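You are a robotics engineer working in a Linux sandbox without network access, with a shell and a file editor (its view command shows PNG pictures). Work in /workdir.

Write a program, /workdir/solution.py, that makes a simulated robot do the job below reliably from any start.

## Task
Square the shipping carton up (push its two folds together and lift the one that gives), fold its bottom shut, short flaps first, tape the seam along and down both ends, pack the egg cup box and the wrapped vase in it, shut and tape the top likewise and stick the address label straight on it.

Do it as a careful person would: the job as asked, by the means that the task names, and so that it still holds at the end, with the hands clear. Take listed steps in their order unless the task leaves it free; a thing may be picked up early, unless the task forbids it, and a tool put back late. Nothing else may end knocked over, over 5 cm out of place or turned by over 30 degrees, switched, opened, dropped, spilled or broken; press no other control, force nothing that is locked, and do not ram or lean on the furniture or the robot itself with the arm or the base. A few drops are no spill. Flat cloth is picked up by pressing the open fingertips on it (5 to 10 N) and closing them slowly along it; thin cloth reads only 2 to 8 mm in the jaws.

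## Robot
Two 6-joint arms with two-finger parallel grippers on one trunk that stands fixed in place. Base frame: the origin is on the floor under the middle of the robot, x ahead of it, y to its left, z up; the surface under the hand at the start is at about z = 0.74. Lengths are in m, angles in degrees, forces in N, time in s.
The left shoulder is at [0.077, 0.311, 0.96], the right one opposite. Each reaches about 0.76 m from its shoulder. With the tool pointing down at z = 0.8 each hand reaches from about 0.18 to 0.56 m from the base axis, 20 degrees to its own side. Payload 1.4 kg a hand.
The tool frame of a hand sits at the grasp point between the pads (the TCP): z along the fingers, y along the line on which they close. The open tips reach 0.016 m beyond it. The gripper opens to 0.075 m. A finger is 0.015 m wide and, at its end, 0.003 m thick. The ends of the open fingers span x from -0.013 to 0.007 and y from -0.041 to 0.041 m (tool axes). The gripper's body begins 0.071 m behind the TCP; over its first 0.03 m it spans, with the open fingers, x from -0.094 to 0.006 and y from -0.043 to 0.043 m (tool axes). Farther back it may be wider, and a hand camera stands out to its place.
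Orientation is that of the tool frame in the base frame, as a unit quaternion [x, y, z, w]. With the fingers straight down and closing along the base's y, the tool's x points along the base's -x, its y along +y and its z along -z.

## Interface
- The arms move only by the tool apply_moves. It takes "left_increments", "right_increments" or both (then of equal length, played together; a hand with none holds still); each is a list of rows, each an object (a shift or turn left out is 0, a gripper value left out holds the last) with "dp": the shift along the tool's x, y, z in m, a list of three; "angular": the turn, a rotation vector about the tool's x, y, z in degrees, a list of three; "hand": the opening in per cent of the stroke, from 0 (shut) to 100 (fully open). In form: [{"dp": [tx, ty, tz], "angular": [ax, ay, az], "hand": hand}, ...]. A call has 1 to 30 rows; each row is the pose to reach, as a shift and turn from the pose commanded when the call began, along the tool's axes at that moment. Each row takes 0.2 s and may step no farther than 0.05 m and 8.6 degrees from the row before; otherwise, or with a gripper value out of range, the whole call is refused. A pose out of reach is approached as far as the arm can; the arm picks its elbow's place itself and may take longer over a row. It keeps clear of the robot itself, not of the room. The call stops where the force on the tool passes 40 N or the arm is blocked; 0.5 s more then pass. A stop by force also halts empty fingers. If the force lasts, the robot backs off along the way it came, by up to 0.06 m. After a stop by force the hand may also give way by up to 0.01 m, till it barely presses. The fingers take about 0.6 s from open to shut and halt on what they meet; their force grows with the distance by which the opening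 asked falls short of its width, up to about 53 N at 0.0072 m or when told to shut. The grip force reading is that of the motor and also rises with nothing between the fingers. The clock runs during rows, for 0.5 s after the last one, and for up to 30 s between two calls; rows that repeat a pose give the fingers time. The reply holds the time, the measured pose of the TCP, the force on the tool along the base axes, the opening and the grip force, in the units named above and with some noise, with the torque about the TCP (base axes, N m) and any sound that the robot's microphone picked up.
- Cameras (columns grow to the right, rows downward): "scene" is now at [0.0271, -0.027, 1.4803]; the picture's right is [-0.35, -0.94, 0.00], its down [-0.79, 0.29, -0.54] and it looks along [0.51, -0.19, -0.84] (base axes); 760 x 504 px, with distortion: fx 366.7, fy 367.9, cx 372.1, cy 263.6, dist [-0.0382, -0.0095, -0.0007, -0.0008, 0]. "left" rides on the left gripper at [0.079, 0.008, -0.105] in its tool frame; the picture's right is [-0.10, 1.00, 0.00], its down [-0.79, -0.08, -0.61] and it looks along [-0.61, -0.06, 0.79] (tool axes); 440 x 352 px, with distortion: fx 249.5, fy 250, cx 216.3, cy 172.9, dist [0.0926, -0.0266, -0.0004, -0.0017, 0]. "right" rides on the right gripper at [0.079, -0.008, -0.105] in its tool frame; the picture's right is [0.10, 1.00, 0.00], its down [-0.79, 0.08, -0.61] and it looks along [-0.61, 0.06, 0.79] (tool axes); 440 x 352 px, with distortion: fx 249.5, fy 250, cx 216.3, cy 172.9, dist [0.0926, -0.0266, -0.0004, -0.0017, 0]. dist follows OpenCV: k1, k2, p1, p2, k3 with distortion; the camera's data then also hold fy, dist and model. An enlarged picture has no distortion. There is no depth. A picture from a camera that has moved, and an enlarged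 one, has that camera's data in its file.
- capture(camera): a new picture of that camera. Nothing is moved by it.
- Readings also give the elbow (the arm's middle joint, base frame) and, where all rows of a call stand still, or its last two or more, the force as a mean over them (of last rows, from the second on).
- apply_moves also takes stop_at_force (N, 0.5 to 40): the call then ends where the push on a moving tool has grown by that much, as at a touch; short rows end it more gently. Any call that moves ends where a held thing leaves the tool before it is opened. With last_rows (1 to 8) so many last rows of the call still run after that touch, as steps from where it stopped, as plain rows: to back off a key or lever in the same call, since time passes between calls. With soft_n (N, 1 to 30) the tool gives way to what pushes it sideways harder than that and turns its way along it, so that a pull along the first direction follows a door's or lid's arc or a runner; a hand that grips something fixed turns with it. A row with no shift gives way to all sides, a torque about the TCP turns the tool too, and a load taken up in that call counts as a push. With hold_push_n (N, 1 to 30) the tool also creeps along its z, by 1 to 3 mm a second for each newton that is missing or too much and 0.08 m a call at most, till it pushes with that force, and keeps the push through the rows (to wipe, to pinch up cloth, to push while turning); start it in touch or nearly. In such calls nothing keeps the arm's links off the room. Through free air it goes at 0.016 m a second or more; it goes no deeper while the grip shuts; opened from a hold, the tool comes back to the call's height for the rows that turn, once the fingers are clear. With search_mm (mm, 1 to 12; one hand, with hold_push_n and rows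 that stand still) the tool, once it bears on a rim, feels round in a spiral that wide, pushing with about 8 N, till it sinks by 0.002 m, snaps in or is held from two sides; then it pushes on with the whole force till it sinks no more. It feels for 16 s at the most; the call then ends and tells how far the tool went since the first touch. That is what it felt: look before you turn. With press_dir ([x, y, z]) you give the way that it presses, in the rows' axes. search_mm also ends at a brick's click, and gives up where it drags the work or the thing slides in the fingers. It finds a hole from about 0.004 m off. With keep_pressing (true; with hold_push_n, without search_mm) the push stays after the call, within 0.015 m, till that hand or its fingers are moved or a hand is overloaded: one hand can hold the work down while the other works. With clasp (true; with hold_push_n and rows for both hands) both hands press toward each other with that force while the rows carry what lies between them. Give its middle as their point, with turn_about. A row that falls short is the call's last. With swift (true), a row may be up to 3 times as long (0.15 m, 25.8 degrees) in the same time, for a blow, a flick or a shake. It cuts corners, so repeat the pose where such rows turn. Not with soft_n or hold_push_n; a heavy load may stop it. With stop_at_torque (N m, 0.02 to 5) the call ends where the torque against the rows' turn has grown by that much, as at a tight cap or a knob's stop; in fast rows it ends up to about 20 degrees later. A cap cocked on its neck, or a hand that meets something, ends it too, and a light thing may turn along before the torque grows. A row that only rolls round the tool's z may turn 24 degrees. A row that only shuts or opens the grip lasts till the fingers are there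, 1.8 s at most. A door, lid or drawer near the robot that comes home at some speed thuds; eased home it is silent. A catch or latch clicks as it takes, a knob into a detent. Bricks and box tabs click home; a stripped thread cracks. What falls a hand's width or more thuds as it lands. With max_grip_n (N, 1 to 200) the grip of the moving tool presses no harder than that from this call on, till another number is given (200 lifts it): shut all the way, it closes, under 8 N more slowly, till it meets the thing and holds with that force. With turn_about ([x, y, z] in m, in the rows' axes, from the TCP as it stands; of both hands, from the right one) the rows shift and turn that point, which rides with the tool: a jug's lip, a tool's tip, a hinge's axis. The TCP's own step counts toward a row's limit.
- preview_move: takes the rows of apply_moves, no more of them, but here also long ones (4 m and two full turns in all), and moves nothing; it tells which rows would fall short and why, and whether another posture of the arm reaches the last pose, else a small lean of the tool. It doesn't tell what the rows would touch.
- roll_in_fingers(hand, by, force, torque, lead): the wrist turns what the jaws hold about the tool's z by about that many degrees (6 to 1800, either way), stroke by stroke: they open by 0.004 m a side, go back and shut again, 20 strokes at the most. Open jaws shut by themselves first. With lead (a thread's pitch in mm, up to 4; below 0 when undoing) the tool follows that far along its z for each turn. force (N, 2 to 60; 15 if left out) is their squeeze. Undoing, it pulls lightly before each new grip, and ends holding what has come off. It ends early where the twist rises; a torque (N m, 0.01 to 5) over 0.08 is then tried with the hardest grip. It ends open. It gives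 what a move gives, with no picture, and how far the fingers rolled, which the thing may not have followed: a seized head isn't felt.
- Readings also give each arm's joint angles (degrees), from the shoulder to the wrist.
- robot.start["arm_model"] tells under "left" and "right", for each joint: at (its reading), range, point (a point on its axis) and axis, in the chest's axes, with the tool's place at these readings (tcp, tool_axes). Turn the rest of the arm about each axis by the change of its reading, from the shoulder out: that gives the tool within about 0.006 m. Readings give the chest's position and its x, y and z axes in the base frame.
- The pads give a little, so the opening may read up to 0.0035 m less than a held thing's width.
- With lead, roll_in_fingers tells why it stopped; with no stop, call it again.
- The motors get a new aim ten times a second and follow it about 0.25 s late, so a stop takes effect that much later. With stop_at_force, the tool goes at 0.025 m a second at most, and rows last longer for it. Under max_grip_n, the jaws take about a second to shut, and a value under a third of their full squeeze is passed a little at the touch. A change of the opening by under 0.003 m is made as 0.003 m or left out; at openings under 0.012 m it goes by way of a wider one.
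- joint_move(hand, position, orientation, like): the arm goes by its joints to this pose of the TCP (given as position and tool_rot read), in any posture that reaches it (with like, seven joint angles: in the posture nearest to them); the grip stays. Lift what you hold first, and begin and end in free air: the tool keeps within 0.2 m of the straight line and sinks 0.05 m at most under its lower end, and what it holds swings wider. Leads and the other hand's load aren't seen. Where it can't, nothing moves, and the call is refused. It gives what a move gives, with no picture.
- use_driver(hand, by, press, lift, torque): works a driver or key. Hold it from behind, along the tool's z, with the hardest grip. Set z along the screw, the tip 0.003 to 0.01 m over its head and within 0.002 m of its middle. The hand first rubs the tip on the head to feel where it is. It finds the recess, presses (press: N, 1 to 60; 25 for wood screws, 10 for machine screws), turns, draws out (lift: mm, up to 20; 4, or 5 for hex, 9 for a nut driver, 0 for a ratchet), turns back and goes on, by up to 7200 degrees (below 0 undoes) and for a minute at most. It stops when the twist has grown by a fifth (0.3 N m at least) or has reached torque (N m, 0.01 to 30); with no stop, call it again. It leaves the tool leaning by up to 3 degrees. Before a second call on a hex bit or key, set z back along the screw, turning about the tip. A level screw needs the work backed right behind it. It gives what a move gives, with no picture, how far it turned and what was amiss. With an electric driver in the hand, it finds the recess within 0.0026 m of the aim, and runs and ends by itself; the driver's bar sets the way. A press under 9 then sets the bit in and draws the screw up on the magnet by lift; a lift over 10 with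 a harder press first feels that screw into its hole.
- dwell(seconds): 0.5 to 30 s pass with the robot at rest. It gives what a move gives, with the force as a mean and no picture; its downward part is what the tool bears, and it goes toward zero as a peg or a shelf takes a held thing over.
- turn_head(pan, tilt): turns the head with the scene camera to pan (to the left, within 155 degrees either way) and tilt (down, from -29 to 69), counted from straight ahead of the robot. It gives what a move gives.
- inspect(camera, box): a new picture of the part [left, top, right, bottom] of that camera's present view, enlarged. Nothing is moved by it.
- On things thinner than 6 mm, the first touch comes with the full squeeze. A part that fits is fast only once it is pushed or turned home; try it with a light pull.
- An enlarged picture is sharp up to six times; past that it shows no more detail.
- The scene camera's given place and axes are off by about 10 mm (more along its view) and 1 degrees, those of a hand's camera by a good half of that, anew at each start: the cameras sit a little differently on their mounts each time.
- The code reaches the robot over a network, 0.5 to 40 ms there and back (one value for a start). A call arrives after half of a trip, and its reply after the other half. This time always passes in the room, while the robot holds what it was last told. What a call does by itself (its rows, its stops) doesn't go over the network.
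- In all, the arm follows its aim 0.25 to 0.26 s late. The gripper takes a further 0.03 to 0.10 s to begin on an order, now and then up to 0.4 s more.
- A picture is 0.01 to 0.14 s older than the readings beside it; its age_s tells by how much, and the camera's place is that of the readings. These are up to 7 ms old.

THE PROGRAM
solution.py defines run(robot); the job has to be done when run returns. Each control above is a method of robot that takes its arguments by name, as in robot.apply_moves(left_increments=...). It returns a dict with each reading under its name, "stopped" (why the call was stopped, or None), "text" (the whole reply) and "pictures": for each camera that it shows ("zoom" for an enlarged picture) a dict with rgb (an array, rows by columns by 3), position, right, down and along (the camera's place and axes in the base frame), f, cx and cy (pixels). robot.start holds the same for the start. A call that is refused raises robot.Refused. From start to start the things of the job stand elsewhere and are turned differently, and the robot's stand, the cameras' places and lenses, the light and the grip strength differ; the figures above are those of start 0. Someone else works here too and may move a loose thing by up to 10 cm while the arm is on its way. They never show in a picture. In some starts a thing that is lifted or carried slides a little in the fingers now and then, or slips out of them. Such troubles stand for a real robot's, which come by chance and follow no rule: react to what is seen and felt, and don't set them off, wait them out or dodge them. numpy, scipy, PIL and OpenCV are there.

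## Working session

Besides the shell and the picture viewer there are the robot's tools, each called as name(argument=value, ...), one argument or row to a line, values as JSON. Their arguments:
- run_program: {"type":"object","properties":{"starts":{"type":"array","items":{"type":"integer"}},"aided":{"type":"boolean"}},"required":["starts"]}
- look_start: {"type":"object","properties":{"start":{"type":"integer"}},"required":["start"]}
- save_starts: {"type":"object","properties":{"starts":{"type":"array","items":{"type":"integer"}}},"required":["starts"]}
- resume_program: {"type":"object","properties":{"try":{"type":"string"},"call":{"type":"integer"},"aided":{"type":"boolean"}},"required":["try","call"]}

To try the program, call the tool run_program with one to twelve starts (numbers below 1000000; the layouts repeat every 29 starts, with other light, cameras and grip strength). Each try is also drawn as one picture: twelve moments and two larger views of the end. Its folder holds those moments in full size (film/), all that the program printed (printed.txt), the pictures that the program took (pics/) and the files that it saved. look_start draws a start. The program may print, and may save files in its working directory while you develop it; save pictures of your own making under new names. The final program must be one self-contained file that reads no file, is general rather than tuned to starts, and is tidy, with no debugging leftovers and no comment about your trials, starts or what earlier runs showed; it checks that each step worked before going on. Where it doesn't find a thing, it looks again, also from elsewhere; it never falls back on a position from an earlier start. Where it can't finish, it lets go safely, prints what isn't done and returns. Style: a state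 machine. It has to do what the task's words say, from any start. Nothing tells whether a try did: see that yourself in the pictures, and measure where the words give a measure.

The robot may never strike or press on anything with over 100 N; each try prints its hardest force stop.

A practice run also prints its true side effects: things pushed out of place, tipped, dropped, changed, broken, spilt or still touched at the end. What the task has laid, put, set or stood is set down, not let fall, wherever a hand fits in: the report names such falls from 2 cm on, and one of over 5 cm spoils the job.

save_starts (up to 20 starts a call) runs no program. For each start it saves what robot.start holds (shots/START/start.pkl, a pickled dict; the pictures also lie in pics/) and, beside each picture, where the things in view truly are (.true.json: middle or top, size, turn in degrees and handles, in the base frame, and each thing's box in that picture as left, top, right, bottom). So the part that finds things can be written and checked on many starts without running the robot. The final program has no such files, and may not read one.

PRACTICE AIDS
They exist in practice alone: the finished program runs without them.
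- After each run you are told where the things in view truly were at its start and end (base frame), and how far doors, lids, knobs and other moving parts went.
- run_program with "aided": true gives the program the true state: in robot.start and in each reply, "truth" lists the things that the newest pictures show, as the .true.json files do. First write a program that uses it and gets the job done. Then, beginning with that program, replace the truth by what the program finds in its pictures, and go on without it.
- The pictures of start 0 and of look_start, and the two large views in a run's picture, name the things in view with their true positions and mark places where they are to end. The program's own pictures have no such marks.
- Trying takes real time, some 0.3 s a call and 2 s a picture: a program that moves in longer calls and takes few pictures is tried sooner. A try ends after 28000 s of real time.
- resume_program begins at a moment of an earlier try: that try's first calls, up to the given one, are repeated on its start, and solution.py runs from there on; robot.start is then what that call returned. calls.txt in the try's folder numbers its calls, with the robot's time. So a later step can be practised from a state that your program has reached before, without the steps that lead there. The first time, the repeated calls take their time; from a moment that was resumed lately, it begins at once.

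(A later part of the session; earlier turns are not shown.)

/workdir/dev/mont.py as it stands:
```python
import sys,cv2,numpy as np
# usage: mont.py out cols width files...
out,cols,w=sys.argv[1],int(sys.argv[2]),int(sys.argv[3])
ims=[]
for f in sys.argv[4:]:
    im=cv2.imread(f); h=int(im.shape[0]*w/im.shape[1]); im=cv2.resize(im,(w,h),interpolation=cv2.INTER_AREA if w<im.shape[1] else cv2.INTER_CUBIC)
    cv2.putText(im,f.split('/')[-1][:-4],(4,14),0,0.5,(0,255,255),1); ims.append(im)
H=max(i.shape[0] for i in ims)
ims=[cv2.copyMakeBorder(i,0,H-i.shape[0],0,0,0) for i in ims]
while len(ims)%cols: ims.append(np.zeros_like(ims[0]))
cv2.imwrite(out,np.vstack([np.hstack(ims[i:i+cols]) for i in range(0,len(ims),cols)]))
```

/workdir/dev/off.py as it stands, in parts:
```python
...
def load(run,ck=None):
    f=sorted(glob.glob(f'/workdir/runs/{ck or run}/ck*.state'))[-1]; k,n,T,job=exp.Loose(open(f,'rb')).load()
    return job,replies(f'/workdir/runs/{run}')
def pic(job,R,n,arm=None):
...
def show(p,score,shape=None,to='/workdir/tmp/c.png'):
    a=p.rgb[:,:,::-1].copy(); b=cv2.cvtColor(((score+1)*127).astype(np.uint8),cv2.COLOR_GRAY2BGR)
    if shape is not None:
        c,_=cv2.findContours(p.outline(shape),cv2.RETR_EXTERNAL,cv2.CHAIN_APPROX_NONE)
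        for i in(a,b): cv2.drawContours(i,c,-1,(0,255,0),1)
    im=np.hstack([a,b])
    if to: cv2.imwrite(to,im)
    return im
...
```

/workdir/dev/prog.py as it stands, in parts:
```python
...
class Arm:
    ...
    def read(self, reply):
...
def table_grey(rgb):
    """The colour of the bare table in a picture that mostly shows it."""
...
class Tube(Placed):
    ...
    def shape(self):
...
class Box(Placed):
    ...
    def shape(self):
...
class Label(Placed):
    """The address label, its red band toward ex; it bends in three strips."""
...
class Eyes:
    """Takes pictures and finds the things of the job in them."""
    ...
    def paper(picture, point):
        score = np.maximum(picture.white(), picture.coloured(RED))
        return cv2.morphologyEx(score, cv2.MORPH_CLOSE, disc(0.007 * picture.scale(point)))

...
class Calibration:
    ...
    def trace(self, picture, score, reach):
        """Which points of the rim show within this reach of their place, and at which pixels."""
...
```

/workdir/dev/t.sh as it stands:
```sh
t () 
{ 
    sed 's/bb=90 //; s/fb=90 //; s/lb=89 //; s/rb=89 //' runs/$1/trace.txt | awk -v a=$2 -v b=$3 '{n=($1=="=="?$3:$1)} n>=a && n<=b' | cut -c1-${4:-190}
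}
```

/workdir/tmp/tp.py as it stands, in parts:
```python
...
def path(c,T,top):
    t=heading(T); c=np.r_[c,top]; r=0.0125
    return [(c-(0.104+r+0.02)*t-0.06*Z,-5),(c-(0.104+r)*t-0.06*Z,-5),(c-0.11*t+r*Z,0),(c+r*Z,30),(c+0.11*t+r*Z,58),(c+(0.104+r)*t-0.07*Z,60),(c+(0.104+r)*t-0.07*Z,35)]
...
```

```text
truly, at the end (base frame, m): shipping carton middle [0.479, -0.045, 0.795], turned -162.0 degrees; egg cup box middle [0.454, 0.051, 0.77], turned 19.0 degrees; shipping carton inside top [0.457, 0.023, 0.748], turned -162.0 degrees; wrapped vase middle [0.47, -0.016, 0.769], turned 13.0 degrees; address label middle [0.462, 0.006, 0.85], turned -73.0 degrees; label feeder middle [0.484, -0.274, 0.777], turned -66.0 degrees; shipping carton back wall middle [0.435, 0.092, 0.795], turned to 90.4 degrees (shut 90.0, open 0.0); shipping carton back top flap middle [0.446, 0.058, 0.848], turned to 90.1 degrees (shut 90.0, open 0.0); shipping carton left top flap middle [0.52, 0.043, 0.844], turned to 89.9 degrees (shut 90.0, open 0.0); shipping carton front top flap middle [0.468, -0.011, 0.848], turned to 90.2 degrees (shut 90.0, open 0.0); shipping carton back bottom flap middle [0.446, 0.058, 0.742], turned to 90.0 degrees (shut 90.0, open 0.0); shipping carton left wall middle [0.554, 0.054, 0.795], turned to 89.6 degrees (shut 90.0, open 0.0); shipping carton left bottom flap middle [0.52, 0.043, 0.745], turned to 89.7 degrees (shut 90.0, open 0.0)
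truly, parts that move: shipping carton back bottom flap turns from 90 (shut) to 0 (open) degrees: 0 at the start, -15.6 to 90.4 on the way, 90 at the end; shipping carton left bottom flap turns from 90 (shut) to 0 (open) degrees: 0 at the start, 0 to 150.8 on the way, 89.7 at the end; shipping carton front bottom flap turns from 90 (shut) to 0 (open) degrees: 0 at the start, -1.1 to 90.4 on the way, 90 at the end; shipping carton back wall turns from 90 (shut) to 0 (open) degrees: 178 at the start, 45 to 178 on the way, 90.4 at the end; shipping carton left wall turns from 90 (shut) to 0 (open) degrees: 2 at the start, 2 to 135 on the way, 89.6 at the end; shipping carton back top flap turns from 90 (shut) to 0 (open) degrees: 0 at the start, 0 to 90.3 on the way, 90.1 at the end; shipping carton left top flap turns from 90 (shut) to 0 (open) degrees: 0 at the start, -1.4 to 134.8 on the way, 89.9 at the end; shipping carton front top flap turns from 90 (shut) to 0 (open) degrees: 0 at the start, -1 to 90.3 on the way, 90.2 at the end
Trouble while trying to take the tape gun: the move was stopped: stopped in row 8 (right hand): the held thing left the tool; the commanded pose is now the measured one.
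Trouble while trying to take the tape gun: the move was stopped: stopped in row 9 (right hand): the held thing left the tool; the commanded pose is now the measured one.
Trouble while trying to take the tape gun: the move was stopped: stopped in row 9 (right hand): the held thing left the tool; the commanded pose is now the measured one.
  ~ 486 heard: snap
  ~ 761 heard: snap, rip
  ~ 767 heard: snap
 SURVEY@0 CLEAR@39 CLEAR@60 DRAW_IN@85 OPEN_UP@102 SQUARE@123 SQUARE@149 STAND_UP@152 FOLD_SHORT@169 FOLD_LONG@193 REACH_GUN@225 REACH_GUN@240 REACH_GUN@254 TAKE_GUN@260 REACH_GUN@280 REACH_GUN@295 REACH_GUN@310 TAKE_GUN@316 REACH_GUN@336 TAKE_GUN@342 REACH_GUN@365 REACH_GUN@377 REACH_GUN@391 REACH_GUN@405 TAKE_GUN@411 SET_GUN@431 TAPE_UP@443 TAPE_ALONG@452 TAPE_OVER@467 TAPE_DOWN@473 CUT_TAPE@482 CHECK_TAPE@488 LAY_GUN@498 TURN_OVER@515 TURN_OVER@543 FETCH2@547 PACK2@563 FETCH2@576 PACK2@592 FETCH2@604 FOLD_SHORT2@610 FOLD_LONG2@645 REACH_GUN2@685 TAKE_GUN2@691 SET_GUN2@709 TAPE_UP2@724 TAPE_ALONG2@733 TAPE_OVER2@750 TAPE_DOWN2@756 CUT_TAPE2@763 CHECK_TAPE2@769 LAY_GUN2@779 TAKE_LABEL2@794 STICK_LABEL2@831 RUB_LABEL2@850 TIDY2@865 -> DONE 870 2016s bb=90 bt=90 fb=90 ft=90 lb=89 lt=89 lw=89 rb=89 rt=89 front [0.479, -0.045, 0.795] -162/90
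label [ 0. 18. 55.] 0 []

start 1163: the program ran to its end; ended at 1043 s after 736 calls; force stops 0; side effects: none; picture: runs/137_start1163/film.png
truly, at the start (base frame, m): shipping carton middle [0.376, 0.11, 0.742], turned -62.0 degrees; egg cup box middle [0.61, 0.068, 0.763], turned -48.0 degrees; shipping carton inside top [0.334, 0.088, 0.813], turned -62.0 degrees; wrapped vase middle [0.526, 0.314, 0.762], turned -8.0 degrees; address label middle [0.452, -0.252, 0.815], turned -94.0 degrees; shipping carton back bottom flap middle [0.363, -0.055, 0.751], turned to 0.0 degrees (shut 90.0, open 0.0); shipping carton front bottom flap middle [0.298, 0.069, 0.742], turned to 0.0 degrees (shut 90.0, open 0.0); shipping carton left wall middle [0.362, 0.137, 0.748], turned to 2.0 degrees (shut 90.0, open 0.0); shipping carton left top flap middle [0.437, 0.176, 0.748], turned to 0.0 degrees (shut 90.0, open 0.0); shipping carton left bottom flap middle [0.287, 0.098, 0.748], turned to 0.0 degrees (shut 90.0, open 0.0); shipping carton back wall middle [0.441, -0.014, 0.751], turned to 178.0 degrees (shut 90.0, open 0.0); shipping carton front top flap middle [0.455, 0.152, 0.742], turned to 0.0 degrees (shut 90.0, open 0.0); label feeder middle [0.478, -0.253, 0.777], turned -94.0 degrees; shipping carton back top flap middle [0.52, 0.028, 0.751], turned to 0.0 degrees (shut 90.0, open 0.0)
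truly, at the end (base frame, m): shipping carton middle [0.479, -0.05, 0.795], turned -162.0 degrees; egg cup box middle [0.465, -0.019, 0.77], turned 15.0 degrees; shipping carton inside top [0.457, 0.019, 0.748], turned -162.0 degrees; wrapped vase middle [0.452, 0.05, 0.769], turned 18.0 degrees; address label middle [0.463, 0.0, 0.85], turned -73.0 degrees; label feeder middle [0.478, -0.253, 0.777], turned -94.0 degrees; shipping carton back wall middle [0.435, 0.087, 0.795], turned to 90.5 degrees (shut 90.0, open 0.0); shipping carton back top flap middle [0.445, 0.053, 0.848], turned to 90.1 degrees (shut 90.0, open 0.0); shipping carton front top flap middle [0.468, -0.016, 0.848], turned to 90.2 degrees (shut 90.0, open 0.0); shipping carton right wall middle [0.36, -0.012, 0.795], turned to 89.5 degrees (shut 90.0, open 0.0); red tape gun middle [0.671, -0.384, 0.769], turned 105.0 degrees; shipping carton left top flap middle [0.52, 0.038, 0.844], turned to 89.9 degrees (shut 90.0, open 0.0); shipping carton back bottom flap middle [0.445, 0.053, 0.742], turned to 90.0 degrees (shut 90.0, open 0.0); shipping carton left wall middle [0.554, 0.05, 0.795], turned to 89.5 degrees (shut 90.0, open 0.0); shipping carton front bottom flap middle [0.468, -0.016, 0.742], turned to 90.0 degrees (shut 90.0, open 0.0)
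truly, parts that move: shipping carton back bottom flap turns from 90 (shut) to 0 (open) degrees: 0 at the start, -15.9 to 90.4 on the way, 90 at the end; shipping carton front bottom flap turns from 90 (shut) to 0 (open) degrees: 0 at the start, -1 to 90.3 on the way, 90 at the end; shipping carton left wall turns from 90 (shut) to 0 (open) degrees: 2 at the start, 2 to 135.1 on the way, 89.5 at the end; shipping carton left top flap turns from 90 (shut) to 0 (open) degrees: 0 at the start, -0.1 to 137.1 on the way, 89.9 at the end; shipping carton left bottom flap turns from 90 (shut) to 0 (open) degrees: 0 at the start, 0 to 149.9 on the way, 89.7 at the end; shipping carton back wall turns from 90 (shut) to 0 (open) degrees: 178 at the start, 45 to 178 on the way, 90.5 at the end; shipping carton front top flap turns from 90 (shut) to 0 (open) degrees: 0 at the start, -1.6 to 90.3 on the way, 90.2 at the end; shipping carton back top flap turns from 90 (shut) to 0 (open) degrees: 0 at the start, -2.1 to 90.4 on the way, 90.1 at the end
Trouble while trying to move the wares out of the way: the fingers landed on the egg cup box.
  ~ 340 heard: snap
  ~ 621 heard: snap, rip
  ~ 627 heard: snap
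 SURVEY@0 CLEAR@39 CLEAR@61 CLEAR@79 DRAW_IN@98 OPEN_UP@113 SQUARE@134 SQUARE@161 STAND_UP@164 FOLD_SHORT@181 FOLD_LONG@203 REACH_GUN@239 REACH_GUN@252 TAKE_GUN@258 SET_GUN@275 TAPE_UP@291 TAPE_ALONG@303 TAPE_OVER@319 TAPE_DOWN@327 CUT_TAPE@336 CHECK_TAPE@342 LAY_GUN@352 TURN_OVER@366 TURN_OVER@396 FETCH2@400 PACK2@416 FETCH2@430 PACK2@448 FETCH2@462 FOLD_SHORT2@468 FOLD_LONG2@503 REACH_GUN2@542 TAKE_GUN2@548 SET_GUN2@564 TAPE_UP2@580 TAPE_ALONG2@590 TAPE_OVER2@607 TAPE_DOWN2@615 CUT_TAPE2@623 CHECK_TAPE2@629 LAY_GUN2@639 TAKE_LABEL2@654 STICK_LABEL2@689 RUB_LABEL2@709 TIDY2@724 -> DONE 729 1770s bb=90 bt=90 fb=90 ft=90 lb=89 lt=89 lw=89 rb=89 rt=89 front [0.479, -0.05, 0.795] -162/90
label [ 0. 20. 55.] -1 []

start 1164: the program ran to its end; ended at 1061 s after 756 calls; force stops 0; side effects: none; picture: runs/137_start1164/film.png
truly, at the start (base frame, m): egg cup box middle [0.268, 0.146, 0.763], turned 38.0 degrees; shipping carton inside top [0.445, 0.068, 0.813], turned -115.0 degrees; wrapped vase middle [0.483, 0.301, 0.762], turned -72.0 degrees; address label middle [0.348, -0.254, 0.815], turned -122.0 degrees; shipping carton back bottom flap middle [0.348, -0.041, 0.751], turned to 0.0 degrees (shut 90.0, open 0.0); shipping carton back wall middle [0.429, -0.078, 0.751], turned to 178.0 degrees (shut 90.0, open 0.0); label feeder middle [0.37, -0.268, 0.777], turned -122.0 degrees; shipping carton back top flap middle [0.51, -0.116, 0.751], turned to 0.0 degrees (shut 90.0, open 0.0); shipping carton front bottom flap middle [0.407, 0.086, 0.742], turned to 0.0 degrees (shut 90.0, open 0.0); shipping carton left bottom flap middle [0.423, 0.112, 0.748], turned to 0.0 degrees (shut 90.0, open 0.0); shipping carton left wall middle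 [0.5, 0.076, 0.748], turned to 2.0 degrees (shut 90.0, open 0.0); shipping carton front top flap middle [0.568, 0.011, 0.742], turned to 0.0 degrees (shut 90.0, open 0.0); shipping carton left top flap middle [0.577, 0.04, 0.748], turned to 0.0 degrees (shut 90.0, open 0.0); red tape gun middle [0.694, -0.299, 0.769], turned 97.0 degrees
truly, at the end (base frame, m): shipping carton middle [0.481, -0.045, 0.795], turned -157.0 degrees; egg cup box middle [0.449, 0.049, 0.77], turned 24.0 degrees; wrapped vase middle [0.471, -0.018, 0.769], turned 20.0 degrees; address label middle [0.462, 0.008, 0.85], turned -67.0 degrees; label feeder middle [0.37, -0.268, 0.777], turned -122.0 degrees; shipping carton back wall middle [0.424, 0.087, 0.795], turned to 90.3 degrees (shut 90.0, open 0.0); shipping carton back top flap middle [0.438, 0.054, 0.848], turned to 90.1 degrees (shut 90.0, open 0.0); shipping carton left top flap middle [0.513, 0.047, 0.844], turned to 89.8 degrees (shut 90.0, open 0.0); shipping carton right wall middle [0.359, -0.019, 0.795], turned to 89.7 degrees (shut 90.0, open 0.0); shipping carton front top flap middle [0.467, -0.012, 0.848], turned to 90.2 degrees (shut 90.0, open 0.0); shipping carton back bottom flap middle [0.438, 0.054, 0.742], turned to 90.0 degrees (shut 90.0, open 0.0); red tape gun middle [0.686, -0.297, 0.769], turned 99.0 degrees; shipping carton left wall middle [0.546, 0.061, 0.795], turned to 89.7 degrees (shut 90.0, open 0.0); shipping carton left bottom flap middle [0.513, 0.047, 0.745], turned to 89.7 degrees (shut 90.0, open 0.0)
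truly, parts that move: shipping carton back bottom flap turns from 90 (shut) to 0 (open) degrees: 0 at the start, -14.9 to 90.4 on the way, 90 at the end; shipping carton back wall turns from 90 (shut) to 0 (open) degrees: 178 at the start, 45 to 178 on the way, 90.3 at the end; shipping carton back top flap turns from 90 (shut) to 0 (open) degrees: 0 at the start, -1.1 to 90.4 on the way, 90.1 at the end; shipping carton front bottom flap turns from 90 (shut) to 0 (open) degrees: 0 at the start, -1.7 to 90.4 on the way, 90 at the end; shipping carton left bottom flap turns from 90 (shut) to 0 (open) degrees: 0 at the start, 0 to 150.3 on the way, 89.7 at the end; shipping carton left wall turns from 90 (shut) to 0 (open) degrees: 2 at the start, 2 to 135 on the way, 89.7 at the end; shipping carton front top flap turns from 90 (shut) to 0 (open) degrees: 0 at the start, -1.2 to 90.3 on the way, 90.2 at the end; shipping carton left top flap turns from 90 (shut) to 0 (open) degrees: 0 at the start, -0.9 to 134.9 on the way, 89.8 at the end
  ~ 357 heard: snap
  ~ 625 heard: snap, rip
  ~ 630 heard: snap, rip, snap, rip, snap, rip
  ~ 637 heard: snap
 SURVEY@0 CLEAR@39 CLEAR@63 DRAW_IN@83 OPEN_UP@114 SQUARE@136 SQUARE@163 STAND_UP@166 FOLD_SHORT@183 FOLD_LONG@219 REACH_GUN@258 REACH_GUN@274 TAKE_GUN@280 SET_GUN@297 TAPE_UP@312 TAPE_ALONG@322 TAPE_OVER@336 TAPE_DOWN@344 CUT_TAPE@353 CHECK_TAPE@359 LAY_GUN@369 TURN_OVER@385 TURN_OVER@413 FETCH2@417 PACK2@433 FETCH2@447 PACK2@464 FETCH2@477 FOLD_SHORT2@483 FOLD_LONG2@516 REACH_GUN2@553 TAKE_GUN2@559 SET_GUN2@574 TAPE_UP2@589 TAPE_ALONG2@598 TAPE_OVER2@613 TAPE_DOWN2@620 CUT_TAPE2@627 CHECK_TAPE2@632 LAY_GUN2@642 TAKE_LABEL2@658 STICK_LABEL2@708 RUB_LABEL2@728 TIDY2@744 -> DONE 749 1792s bb=90 bt=90 fb=90 ft=90 lb=89 lt=89 lw=89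 rb=89 rt=89 front [0.481, -0.045, 0.795] -157/90
label [-4. 16. 55.] 0 []
```

```bash
cd /workdir; cat dev/src/80_label.py; grep -n "def measure_label" -A42 dev/src/48_eyes.py; . dev/t.sh; t 137_start1183 786 832 150
```

```text
# ---------------------------------------------------------------------------- skills: the label

def under_label(width, roll, deep=HeldLabel.DEEP):
    """The point of the lower finger on which the label's edge lies."""
    return np.array([0, -width / 2 * np.sign(roll), 0.016 - deep])


def raised(far_end, place, angle):
    """Where the crease beside the fingers is, with the label's far end down and the rest raised."""
    return far_end - 2 * Label.STRIP * (cos(angle) * place.ex - sin(angle) * Z)


def peel_label(rig, eyes, label):
    """Lift the label's overhanging end with one finger, pinch it and peel the rest off the feeder.

    Tells which way the hand is rolled.
    """
    arm = rig.right
    crease = label.centre - Label.STRIP / 2 * label.ex

    def edge(angle, back=0.0, up=0.0, width=0.042):
        point = crease - Label.STRIP * (cos(angle) * label.ex - sin(angle) * Z) - back * label.ex + up * Z
        return {arm: Goal(point, aim(label.yaw, pitch, roll), width, at=under_label(width, roll))}

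    def room(pitch, roll):
        return min(arm.room(label.centre - 0.07 * label.ex + up * Z, aim(label.yaw, pitch, roll)) for up in (0, 0.09))

    pitch, roll = max(itertools.product((40, 45, 50, 55), (90, -90)),
                      key=lambda pose: min(room(*pose), 12) - abs(pose[0] - 43) / 5 - pose[1] / 900)
    rig.fly(edge(0, 0, 0.09))
    seen = eyes.measure_label(label, eyes.picture(arm))
    if not seen or not seen.near(label, 0.02, 8):
        raise Trouble("the label is no longer there")
    rig.move(edge(0, 0.022, 0.02))
    rig.settle(arm)
    rig.track(edge(0, 0.02, -0.005), edge(0, 0, -0.005), speed=0.04)
    rig.settle(arm, within=0.002)
    rig.track(*[edge(pitch * part) for part in (0.33, 0.66, 0.9)], speed=0.03)
    rig.move(*[edge(pitch * 0.9, width=width) for width in (0.03, 0.02, 0.01, 0)], speed=0.02, max_grip_n=20)
    rig.wait(1)
    far_end = label.centre + (Label.LENGTH / 2 + 0.004) * label.ex
    rig.move(*[{arm: Goal(raised(far_end, label, angle), at=HeldLabel(roll).crease)} for angle in (15, 30, 45)],
             speed=0.04)
    rig.go(arm, arm.aimed() + 0.06 * Z, speed=0.08)
    return roll


def lay_label(rig, place, held):
    """Lay the label down from its far end on, pin it with the left hand and let go of it."""
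    right = rig.right

    def lowered(angle, up=0.0):
        far_end = place.centre + (Label.LENGTH / 2 - 0.003 * angle / 45) * place.ex
        return {right: Goal(raised(far_end, place, angle) + up * Z, aim(place.yaw, 35, held.roll) @ held.twist.T,
                            at=held.crease)}

    rig.move(lowered(45, 0.06), by_joints=True)
    rig.track(lowered(45, 0.012), speed=0.06)
    rig.settle(right, within=0.002)
    rig.track(lowered(45), lowered(30, -0.002), lowered(15, -0.004), lowered(0, -0.003), speed=0.03)
    press_on(rig, place, 0.035)
    tip = right.aimed(TIP)
    rig.move(*[{right: Goal(tip, width=width, at=under_label(width, held.roll, 0))}
               for width in (0.008, 0.016, 0.024)], speed=0.03, max_grip_n=200)
    rig.go(right, right.aimed() - 0.035 * place.ex + 0.005 * Z, speed=0.03)
    rig.go(right, right.aimed() - 0.02 * place.ex + 0.08 * Z)
    rig.rest(right)
    let_up(rig)


def press_on(rig, label, along):
    """Press the left fingertips on the label, this far from its middle."""
    arm, point = rig.left, label.centre + along * label.ex
    rig.fly({arm: Goal(point + 0.03 * Z, aim(label.yaw - 55, 55), 0, at=TIP)})
    rig.settle(arm, within=0.005)
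    rig.move({arm: Goal(point, at=TIP)}, {arm: Goal(point, push=-6 * Z, at=TIP)}, speed=0.04)


def let_up(rig):
    arm = rig.left
    rig.move({arm: Goal(at=TIP)}, {arm: Goal(arm.aimed() + 0.035 * Z)})


221:    def measure_label(self, guess, picture=None):
222-        picture, high = picture or self.look(guess.centre, 0.3), guess.centre[2] - TABLE
223-        fit = picture.fit(self.paper(picture, guess.centre), lambda *values: Label(*values, high).shape(),
224-                          (*guess.point[:2], guess.yaw), (0.015, 0.015, 10), prior=3)
225-        if fit.fill < (0.7 if picture.arm else 0.88) or fit.spill > 0.2:
226-            return None
227-        label = Label(*fit.values, high)
228-        near, far = picture.sample(picture.coloured(RED), np.array(
229-            [[label.at(along, across, high) for across in np.linspace(-0.032, 0.032, 17)]
230-             for along in (-0.05, 0.05)])).mean(1)
231-        return label if far > near else Label(*label.point[:2], wrap(label.yaw + 180), high)
232-
233-    def find_label(self):
234-        def guesses(picture):
235-            mask = self.paper(picture, np.array([0.45, 0, TABLE])) > 0
236-            dark = (picture.value < 0.6).astype(np.uint8)
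237-            framed = cv2.morphologyEx(dark, cv2.MORPH_CLOSE, disc(0.15 * picture.table_scale())) > 0
238-            for blob in self.patches(picture, (mask | picture.glare) & framed, Label.ON_FEEDER,
239-                                     Label.LENGTH, Label.WIDTH):
240-                yield Label(*blob.centre[:2], blob.yaw)
241-
242-        return self.search("label", guesses, self.measure_label)
243-
244-    def label_in_hand(self, arm, roll):
245-        """How the hand, rolled by `roll`, holds the label, or None if it is not seen there."""
246-        middle = arm.at(TIP + 0.04 * Z)
247-        picture = self.look(middle, 0.28)
248-        fit = picture.fit(self.paper(picture, middle), lambda *values: HeldLabel(roll, *values).shape(arm),
249-                          (0, HeldLabel.DEEP, 0, 10), (0.008, 0.005, 5, 10), prior=3)
250-        return HeldLabel(roll, *fit.values) if fit.fill > 0.6 and fit.spill < 0.4 else None
251-
252-    def measure_gun(self, guess, picture=None):
253-        picture = picture or self.look(guess.at(0.05, 0, 0.04), 0.5)
254-        fit = picture.fit(picture.coloured(RED), lambda *values: Gun(*values).shape(),
255-                          (*guess.point[:2], guess.yaw), (0.015, 0.015, 8), prior=3)
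256-        return Gun(*fit.values) if fit.fill > 0.8 and fit.spill < 0.25 else None
257-
258-    def find_gun(self):
259-        def guesses(picture):
260-            score = picture.coloured(RED)
261-            for hub in self.patches(picture, score > 0, Gun.MIDDLE + 0.025, 0.076, 0.076):
262-                yield max((Gun(*hub.centre[:2], yaw) for yaw in range(-180, 180, 6)),
263-                          key=lambda gun: (score * picture.outline(gun.shape())).sum())
== TAKE_LABEL2 787
788 find_box ([0.442, -0.008], -25) skew -0 flaps [90.0, 90.0, 84.0, 90.0] err [-2.0, 1.0] -0.0 bt=90 ft=90 lt=90 lw=89 rt=90 front [0.414, -0.075, 0.
789 swing:1727 | l [0.494,0.106,0.898] d[-2,0,-2] r1 F[-3,0,0] w0.0 | r [0.386,-0.124,0.896] d[-2,-1,-4] r1 F[0,0,2] w0.0
790 swing:1728 | l [0.481,0.084,0.8] d[-5,1,0] r1 F[1,0,0] w0.0 | r [0.39,-0.104,0.792] d[-8,-4,-8] r2 F[0,0,1] w0.0
791 swing:1729 | l [0.487,0.094,0.812] d[2,0,1] r1 F[0,0,1] w0.0 | r [0.391,-0.106,0.812] d[2,0,1] r1 F[0,-1,0] w0.0
792 swing:1730 | l [0.473,0.059,0.795] d[-2,-2,-5] r1 F[4,3,-1] w0.0 | r [0.414,-0.075,0.806] d[5,2,6] r2 F[-5,-5,2] w0.0
793 swing:1731 | l [0.454,0.073,0.795] d[-8,0,-5] r2 F[3,4,-2] w0.0 | r [0.434,-0.072,0.806] d[7,4,6] r2 F[-2,-4,0] w0.0
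794 swing:1731 | l [0.446,0.082,0.802] d[-3,0,2] r1 F[2,3,0] w0.0 | r [0.446,-0.065,0.805] d[2,6,5] r2 F[0,-4,0] w0.0
795 swing:1731 | l [0.439,0.089,0.803] d[5,1,3] r1 F[1,5,-2] w0.0 | r [0.458,-0.056,0.805] d[-3,6,5] r2 F[-2,-4,1] w0.0
796 swing:1731 | l [0.424,0.091,0.803] d[3,0,3] r1 F[0,4,-2] w0.0 | r [0.478,-0.045,0.805] d[-1,6,5] r1 F[-1,-4,0] w0.0
797 swing:1731 | l [0.424,0.09,0.803] d[3,0,3] r1 F[-1,6,0] w0.0 | r [0.476,-0.046,0.802] d[-2,5,2] r2 F[3,-4,0] w0.0
798 swing:1732 | l [0.416,0.111,0.804] d[4,-3,4] r1 F[1,-1,-1] w0.0 | r [0.483,-0.071,0.801] d[-5,3,1] r1 F[-3,0,0] w0.0
799 swing:1734 | l [0.41,0.136,0.907] d[7,-2,7] r2 F[0,0,0] w0.0 | r [0.501,-0.098,0.897] d[3,0,-3] r0 F[0,0,0] w0.0
800 swing:1735 | l [0.332,0.36,1.003] d[2,0,3] r2 F[0,0,-1] w0.0 | r [0.329,-0.359,1.002] d[-1,1,2] r1 F[0,-1,0] w0.0
801 find_box ([0.45, 0.022], 19) skew 0 flaps [91.0, 90.0, 84.0, 84.0] err [-3.0, 2.0] 0.4 bt=90 ft=90 lt=89 lw=89 rt=89 front [0.476, -0.047, 0.795] 
802 take_label:2549 | r [0.209,-0.56,0.996] d[-1,0,-4] r1 F[-1,1,0] w0.0
804 measure_label ([0.497, -0.211], 6) err [-1.0, 1.0] 0.1
804 find_label ([0.497, -0.211], 6) err [-1.0, 1.0] 0.1
805 take_label:2551 | r [0.331,-0.361,1.001] d[1,-1,1] r0 F[1,0,1] w0.0
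806 peel_label:2162 | r [0.436,-0.216,0.899] d[-4,1,-6] r2 F[0,1,1] w41.8
807 measure_label ([0.529, -0.211], 7) err [31.0, 1.0] 1.1
808 recover:2293 | l [0.329,0.361,1.004] d[0,0,0] r0 F[0,0,0] w0.0 | r [0.454,-0.215,0.919] d[3,-1,4] r1 F[0,0,-1] w41.8
809 recover:2298 | r [0.454,-0.216,0.919] d[3,-1,4] r1 F[0,1,0] w56.8
810 recover:2298 | l [0.32,0.364,1.043] d[2,0,3] r1 F[0,-1,-2] w0.0
811 recover:2298 | r [0.437,-0.217,0.95] d[1,-1,0] r1 F[0,-1,-2] w56.8
812 recover:2298 | r [0.425,-0.219,1.035] d[2,-1,1] r1 F[1,0,-2] w56.8
813 recover:2298 | l [0.33,0.359,0.999] d[0,-1,-1] r1 F[0,2,0] w0.0 | r [0.33,-0.361,1.002] d[0,-1,2] r1 F[2,0,1] w56.8
== TAKE_LABEL2 815
816 find_box ([0.449, 0.022], 19) skew 0 flaps [91.0, 90.0, 84.0, 84.0] err [-3.0, 2.0] 0.3 bt=90 ft=90 lt=89 lw=89 rt=89 front [0.476, -0.047, 0.795]
817 take_label:2549 | r [0.209,-0.559,0.995] d[-1,1,-5] r1 F[-2,1,-1] w56.8
819 measure_label ([0.497, -0.211], 6) err [-1.0, 1.0] 0.2
819 find_label ([0.497, -0.211], 6) err [-1.0, 1.0] 0.2
820 take_label:2551 | r [0.33,-0.36,1.001] d[0,0,1] r0 F[2,0,1] w56.8
821 peel_label:2162 | r [0.436,-0.216,0.9] d[-4,1,-5] r2 F[1,1,1] w41.8
822 measure_label ([0.529, -0.211], 5) err [31.0, 1.0] -0.9
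823 recover:2293 | l [0.33,0.359,0.998] d[0,0,0] r0 F[-1,-1,-1] w0.0 | r [0.453,-0.217,0.919] d[3,-1,3] r1 F[0,-1,0] w41.8
824 recover:2298 | r [0.453,-0.216,0.919] d[3,-1,3] r1 F[-1,0,1] w56.8
825 recover:2298 | l [0.321,0.361,1.036] d[2,0,2] r1 F[0,0,-1] w0.0
826 recover:2298 | r [0.438,-0.219,0.951] d[2,-2,1] r1 F[0,0,0] w56.8
827 recover:2298 | r [0.424,-0.219,1.035] d[1,0,1] r1 F[1,0,-1] w56.8
828 recover:2298 | l [0.33,0.36,0.999] d[0,0,-1] r1 F[-1,0,1] w0.0 | r [0.33,-0.362,1.002] d[0,-2,2] r1 F[2,1,0] w56.8
== TAKE_LABEL2 830
831 find_box ([0.449, 0.022], 19) skew 0 flaps [91.0, 90.0, 83.0, 84.0] err [-3.0, 2.0] 0.3 bt=90 ft=90 lt=89 lw=89 rt=89 front [0.476, -0.047, 0.795]
832 take_label:2549 | r [0.21,-0.559,0.996] d[0,1,-4] r1 F[-1,2,-1] w56.8
```

```bash
cd /workdir && python3 dev/mont.py tmp/c.png 5 380 runs/137_*/far.png; ls runs/137_start1183/pics | tail -32 | tr '\n' ' '
```

```text
903_zoom.json 903_zoom.png 905_zoom.json 905_zoom.png 906_zoom.json 906_zoom.png 909_zoom.json 909_zoom.png 916_zoom.json 916_zoom.png 918_zoom.json 918_zoom.png 920_zoom.json 920_zoom.png 921_zoom.json 921_zoom.png 924_zoom.json 924_zoom.png 931_zoom.json 931_zoom.png 933_zoom.json 933_zoom.png 935_zoom.json 935_zoom.png 936_zoom.json 936_zoom.png 939_zoom.json 939_zoom.png 946_zoom.json 946_zoom.png 954_scene.json 954_scene.png 
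```

View /workdir/tmp/c.png

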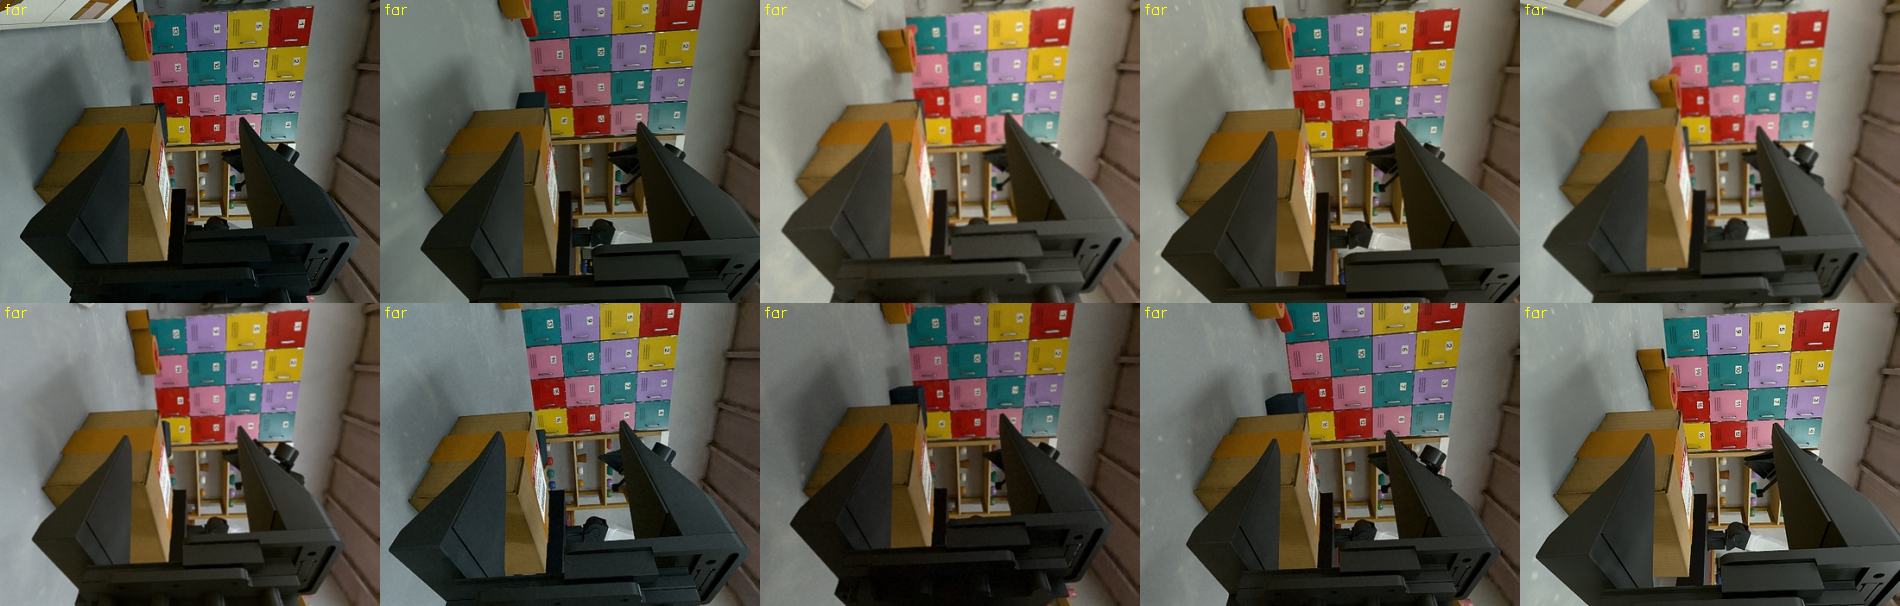

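```bash
cd /workdir && cat dev/src/40_vision.py; grep -n "def paper" -B1 -A14 dev/src/48_eyes.py; grep -n "^class Label" -A28 dev/src/45_things.py; cat dev/off.py
```

```text
# -------------------------------------------------------------------------------------- vision

Colour = collections.namedtuple("Colour", "hue hue_range saturation value")
BROWN = Colour(34, 13, 0.25, 0.1)
PINK = Colour(352, 14, 0.2, 0.5)
MINT = Colour(112, 42, 0.055, 0.6)
RED = Colour(0, 16, 0.4, 0.3)
VIVID_RED = Colour(4, 16, 0.62, 0.4)
CLIPPED = 247

Fit = collections.namedtuple("Fit", "values fill spill")
Blob = collections.namedtuple("Blob", "centre yaw length width")


def ramp(values):
    return np.clip(values, -1, 1).astype(np.float32)


def disc(radius):
    return cv2.getStructuringElement(cv2.MORPH_ELLIPSE, (2 * int(radius) + 1,) * 2)


def table_grey(rgb):
    """The colour of the bare table in a picture that mostly shows it."""
    pixels = cv2.blur(rgb, (5, 5)).reshape(-1, 3).astype(float)
    high, low = pixels.max(1), pixels.min(1)
    plain = (high - low < 0.2 * high) & (high > 60)
    plain &= high > 0.55 * np.percentile(high[plain], 70)
    tint = np.median(pixels[plain & (high <= max(CLIPPED, np.percentile(high[plain], 10)))], axis=0)
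    return tint * np.median(high[plain]) / tint.max()


class Picture:
    """An undistorted picture with the place of its camera, in colours relative to the table's."""

    def __init__(self, shot, grey, arm=None):
        self.shape, self.arm, self.reading = shot["rgb"].shape[:2], arm, arm and arm.reading
        self.lens = np.array([[shot["f"], 0, shot["cx"]], [0, shot["f"], shot["cy"]], [0, 0, 1]])
        self.given = shot["position"], np.column_stack([shot[name] for name in ("right", "down", "along")])
        self.place(np.zeros(6))
        smooth = cv2.GaussianBlur((shot["rgb"] / grey).astype(np.float32), (0, 0), 0.9)
        self.hue, self.saturation, self.value = cv2.split(cv2.cvtColor(smooth, cv2.COLOR_RGB2HSV))
        red, green, _ = cv2.split(cv2.blur(shot["rgb"], (3, 3)).astype(np.float32))
        self.glare, self.blush = (np.maximum(red, green) > CLIPPED) & (self.saturation < 0.3), red - green
        self.hidden = np.zeros(self.shape, bool)
        if arm:
            self.hidden = cv2.dilate(((self.black() > 0) & (self.value < 0.45)).astype(np.uint8), disc(2)) > 0

    def place(self, mount):
        """Correct the camera's given pose by its arm's errors and by a shift and turn on its mount."""
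        position, axes = self.given
        if self.arm:
            true_position, true_axes = self.arm.true_pose(self.reading)
            turn = true_axes @ self.arm.read_pose(self.reading[1])[1].T
            position, axes = true_position + turn @ (position - self.reading[0]), turn @ axes
        self.position = position + axes @ mount[:3]
        self.matrix = self.lens @ (axes @ turned(mount[3:])).T

    def project(self, points):
        pixels = (np.asarray(points) - self.position) @ self.matrix.T
        return pixels[..., :2] / np.maximum(pixels[..., 2:], 0.02)

    def on_plane(self, pixels, z):
        rays = np.insert(np.asarray(pixels, float), 2, 1, axis=-1) @ np.linalg.inv(self.matrix).T
        return self.position + rays * (z - self.position[2]) / np.minimum(rays[..., 2:], -1e-3)

    def scale(self, point):
        """Pixels per metre at this point."""
        return self.lens[0, 0] / max((point - self.position) @ self.matrix[2], 0.02)

    def table_scale(self):
        return self.scale(self.on_plane(np.array(self.shape[::-1]) / 2, TABLE))

    def sample(self, image, points):
        pixels = self.project(points).astype(np.float32).reshape(1, -1, 2)
        values = cv2.remap(image, pixels, None, cv2.INTER_LINEAR)
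        return values.reshape(np.shape(points)[:-1])

    def outline(self, parts):
        """The mask of a shape made of convex parts, each given by its corners."""
        mask = np.zeros(self.shape, np.uint8)
        for part in parts:
            corners = np.clip(self.project(part) * 16, -2e5, 2e5).round().astype(np.int32)
            cv2.fillConvexPoly(mask, cv2.convexHull(corners), 1, shift=4)
        return mask

    def hide(self, links):
        """Mark what these rods (end, end, radius) stand before."""
        mask = np.zeros(self.shape, np.uint8)
        for start, end, radius in links:
            for point in np.linspace(start, end, 12):
                if (point - self.position) @ self.matrix[2] > 0.1:
                    cv2.circle(mask, self.project(point).astype(int), int(radius * self.scale(point)), 1, -1)
        self.hidden |= mask > 0

    def borrow(self, matrix, mask):
        """A mask from another picture taken at the same place, as it lies in this one."""
        mapping = self.matrix @ np.linalg.inv(matrix)
        return cv2.warpPerspective(mask.astype(np.uint8), mapping, self.shape[::-1]) > 0

    def coloured(self, colour):
        """From 1 where the colour surely is to -1 where it surely is not; 0 where unseen."""
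        off = np.abs(wrap(self.hue - colour.hue))
        score = ramp(np.minimum.reduce([3 - 3 * off / colour.hue_range,
                                        2 * self.saturation / colour.saturation - 2,
                                        5 * self.value / colour.value - 5]))
        score[self.black() > 0] = -0.3
        score[self.hidden] = 0
        return score

    def black(self):
        return ramp(np.minimum((0.62 - self.value) / 0.1, (0.12 - self.saturation * self.value) / 0.04))

    def dazzled(self):
        """Where the glare is too wide to come from one of the small things."""
        radius = 0.03 * self.table_scale()
        core = cv2.distanceTransform(self.glare.astype(np.uint8), cv2.DIST_L2, 3) > radius
        return self.glare & (cv2.distanceTransform((~core).astype(np.uint8), cv2.DIST_L2, 3) < 1.5 * radius)

    def white(self):
        score = ramp(np.minimum((self.value - 1.24) / 0.1, (0.2 - self.saturation) / 0.08))
        score[self.glare] = np.maximum(score[self.glare], 0.5)
        score[self.hidden | self.dazzled()] = 0
        return score

    def blobs(self, mask, z):
        """The patches of a mask as rectangles on the level z."""
        outlines, _ = cv2.findContours(mask.astype(np.uint8), cv2.RETR_EXTERNAL, cv2.CHAIN_APPROX_NONE)
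        for outline in (outline for outline in outlines if len(outline) > 20):
            points = self.on_plane(outline[:, 0], z)[:, :2].astype(np.float32)
            centre, sides, yaw = cv2.minAreaRect(points)
            yield Blob(at_height(centre, z), yaw + 90 * (sides[1] > sides[0]), max(sides), min(sides))

    def fit(self, score, shape, start, spread, prior=20):
        """The values for which shape(*values) best covers the score map.

        A value that is one spread from its start costs as much as `prior` square millimetres
        of mismatch.  Also tells how well the shape is filled and how much colour lies round it.
        """
        start, spread = np.asarray(start, float), np.asarray(spread, float)
        scale = self.scale(np.vstack(shape(*start)).mean(0)) / 1000

        def cost(steps):
            covered = self.outline(shape(*(start + steps * spread)))
            return prior * steps @ steps - np.vdot(score, covered.astype(np.float32)) / scale ** 2

        steps = np.zeros(len(start))
        for size in (1.0, -0.4, 0.15):
            simplex = steps + size * np.vstack([np.zeros(len(start)), np.eye(len(start))])
            steps = minimize(cost, steps, method="Nelder-Mead", options={
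                "initial_simplex": simplex, "xatol": 0.02, "fatol": 3, "maxfev": 70 * len(start)}).x
        values = start + steps * spread
        inside = self.outline(shape(*values))
        around = cv2.dilate(inside, disc(12 * scale + 2)) > cv2.dilate(inside, disc(3 * scale + 1))
        seen = score != 0
        return Fit(values, *((score[part] > 0).sum() / max((seen & part).sum(), 0.3 * part.sum(), 1)
                             for part in (inside > 0, around)))


def finger_offset(picture, arm):
    """By how many pixels the shut fingertips lie off their read place, or None if not seen."""
    def wedge(margin):
        return [[arm.at([x, y, z]) for z, xs, half in ((0.016 + margin, (-0.0035, 0.003), 0.003),
                                                       (-0.006, (-0.019, 0.004), 0.008))
                 for x in (xs[0] - margin, xs[1] + margin) for y in (-half - margin, half + margin)]]

    finger, surround = picture.outline(wedge(0)), picture.outline(wedge(0.005))
    behind = picture.outline([[arm.at([x, y, z]) for x in (-0.03, 0.012) for y in (-0.015, 0.015)
                               for z in (-0.006, -0.02)]])
    rim = surround * (1 - finger) * (1 - behind)
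    left, top, width, height = cv2.boundingRect(surround)
    if not rim.any():
        return None
    pattern = (finger / finger.sum() - rim / rim.sum())[top:top + height, left:left + width]
    match = cv2.matchTemplate(picture.black(), pattern.astype(np.float32), cv2.TM_CCORR)
    near = cv2.circle(np.zeros(match.shape, np.uint8), (left, top),
                      int((0.02 if picture.arm else 0.05) * picture.scale(arm.at(TIP))), 1, -1)
    _, best, _, place = cv2.minMaxLoc(match, near)
    return np.subtract(place, (left, top)) if best > 1.3 else None


216-    @staticmethod
217:    def paper(picture, point):
218-        score = np.maximum(picture.white(), picture.coloured(RED))
219-        return cv2.morphologyEx(score, cv2.MORPH_CLOSE, disc(0.007 * picture.scale(point)))
220-
221-    def measure_label(self, guess, picture=None):
222-        picture, high = picture or self.look(guess.centre, 0.3), guess.centre[2] - TABLE
223-        fit = picture.fit(self.paper(picture, guess.centre), lambda *values: Label(*values, high).shape(),
224-                          (*guess.point[:2], guess.yaw), (0.015, 0.015, 10), prior=3)
225-        if fit.fill < (0.7 if picture.arm else 0.88) or fit.spill > 0.2:
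226-            return None
227-        label = Label(*fit.values, high)
228-        near, far = picture.sample(picture.coloured(RED), np.array(
229-            [[label.at(along, across, high) for across in np.linspace(-0.032, 0.032, 17)]
230-             for along in (-0.05, 0.05)])).mean(1)
231-        return label if far > near else Label(*label.point[:2], wrap(label.yaw + 180), high)
100:class Label(Placed):
101-    """The address label, its red band toward ex; it bends in three strips."""
102-
103-    LENGTH, WIDTH, STRIP, ON_FEEDER = 0.114, 0.076, 0.038, 0.075
104-
105-    def __init__(self, x, y, yaw, high=ON_FEEDER):
106-        super().__init__(x, y, yaw)
107-        self.centre = self.at(up=high)
108-
109-    def shape(self):
110-        return [cuboid(self.centre, rot(Z, self.yaw), (self.LENGTH, self.WIDTH, 0))]
111-
112-
113-class Feeder(Placed):
114-    """The block that holds out the label."""
115-
116-    HALF = 0.06
117-
118-    def __init__(self, label):
119-        super().__init__(*label.at(0.026)[:2], label.yaw)
120-        self.left_edge = self.point[1] + self.HALF * np.abs(self.ex).sum()
121-
122-    def gap(self, gun):
123-        """How far the gun's roll is from it."""
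124-        offset = np.abs((gun.point - self.point) @ rot(Z, self.yaw))
125-        return norm(np.maximum(offset - self.HALF, 0)) - Gun.RADIUS
126-
127-
128-class HeldLabel:
"offline: rebuild the Picture of a call of a run"
import sys,glob,pickle; sys.path.insert(0,'/workdir/dev')
from prog import *
from harness import *
import exp
def load(run,ck=None):
    f=sorted(glob.glob(f'/workdir/runs/{ck or run}/ck*.state'))[-1]; k,n,T,job=exp.Loose(open(f,'rb')).load()
    return job,replies(f'/workdir/runs/{run}')
def pic(job,R,n,arm=None):
    for name,m,r in R:
        if m<=n and 'left_position' in r:
            for a in job.rig.arms: a.read(r)
        if m==n: shot=r['pictures']['zoom']
    arm=arm and getattr(job.rig,arm); cam=arm.name if arm else 'scene'
    p=Picture(shot,table_grey(shot['rgb']) if arm else (job.eyes.greys['scene'] if hasattr(job.eyes,'greys') else job.eyes.grey),arm); p.place(job.eyes.mounts[cam]); p.rgb=shot['rgb']
    if not arm: p.hide(l for a in job.rig.arms for l in a.links())
    return p
def show(p,score,shape=None,to='/workdir/tmp/c.png'):
    a=p.rgb[:,:,::-1].copy(); b=cv2.cvtColor(((score+1)*127).astype(np.uint8),cv2.COLOR_GRAY2BGR)
    if shape is not None:
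        c,_=cv2.findContours(p.outline(shape),cv2.RETR_EXTERNAL,cv2.CHAIN_APPROX_NONE)
        for i in(a,b): cv2.drawContours(i,c,-1,(0,255,0),1)
    im=np.hstack([a,b])
    if to: cv2.imwrite(to,im)
    return im
def surveyed(run):
    "job after a replayed survey"
    import os
    f=f'/workdir/tmp/sv_{run}.pkl'
    if not os.path.exists(f):
        job=Job(Replay(f'/workdir/runs/{run}')); job.step(); job.rig.robot=None; pickle.dump(job,open(f,'wb'))
    return pickle.load(open(f,'rb')),replies(f'/workdir/runs/{run}')
```

```bash
cd /workdir && cat > tmp/lb.py <<'E'
import sys,re,glob; sys.path.insert(0,'/workdir/dev')
from off import *
ims=[]
for run in sys.argv[1:]:
    job,R=load(run)
    L=open(f'/workdir/runs/{run}/trace.txt').read().split('\n')
    for i,l in enumerate(L):
        if 'peel_label' in l and 'measure_label' in L[i+1]:
            n=int(L[i+1].split()[0]); g=[x for x in L[:i] if 'find_label' in x][-1]
            x,y,yaw=map(float,re.findall(r'-?[\d.]+',g)[1:4]); guess=Label(x,y,yaw)
            p=pic(job,R,n,'right'); s=Eyes.paper(p,guess.centre)
            fit=p.fit(s,lambda *v:Label(*v).shape(),(x,y,yaw),(0.015,0.015,10),prior=3)
            print(run,n,np.round(fit.values-[x,y,yaw],3),round(fit.fill,2),round(fit.spill,2),table_grey(p.rgb))
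            ims.append(cv2.resize(show(p,s,guess.shape(),None),(900,360))); break
while len(ims)%2: ims.append(ims[0]*0)
cv2.imwrite('/workdir/tmp/c.png',np.vstack([np.hstack(ims[i:i+2]) for i in range(0,len(ims),2)]))
E
python3 tmp/lb.py 137_start1183 137_start1161 137_start1162 137_start1164 137_start1175 137_start1186
```

```text
137_start1183 807 [0.032 0.    1.635] 0.9 0.1 [131.857 142.    142.   ]
137_start1161 647 [ 0.005 -0.003  0.162] 0.68 0.0 [118.929 128.    122.961]
137_start1162 815 [-0.002  0.007 -0.662] 0.99 0.02 [148.973 151.    141.879]
137_start1164 695 [ 0.003 -0.003  1.273] 1.0 0.02 [147.993 149.    138.932]
137_start1175 667 [ 0.004 -0.004  0.631] 1.0 0.0 [139.946 148.    140.952]
137_start1186 745 [ 0.008 -0.001 -0.073] 0.9 0.05 [122.992 124.    116.943]
```

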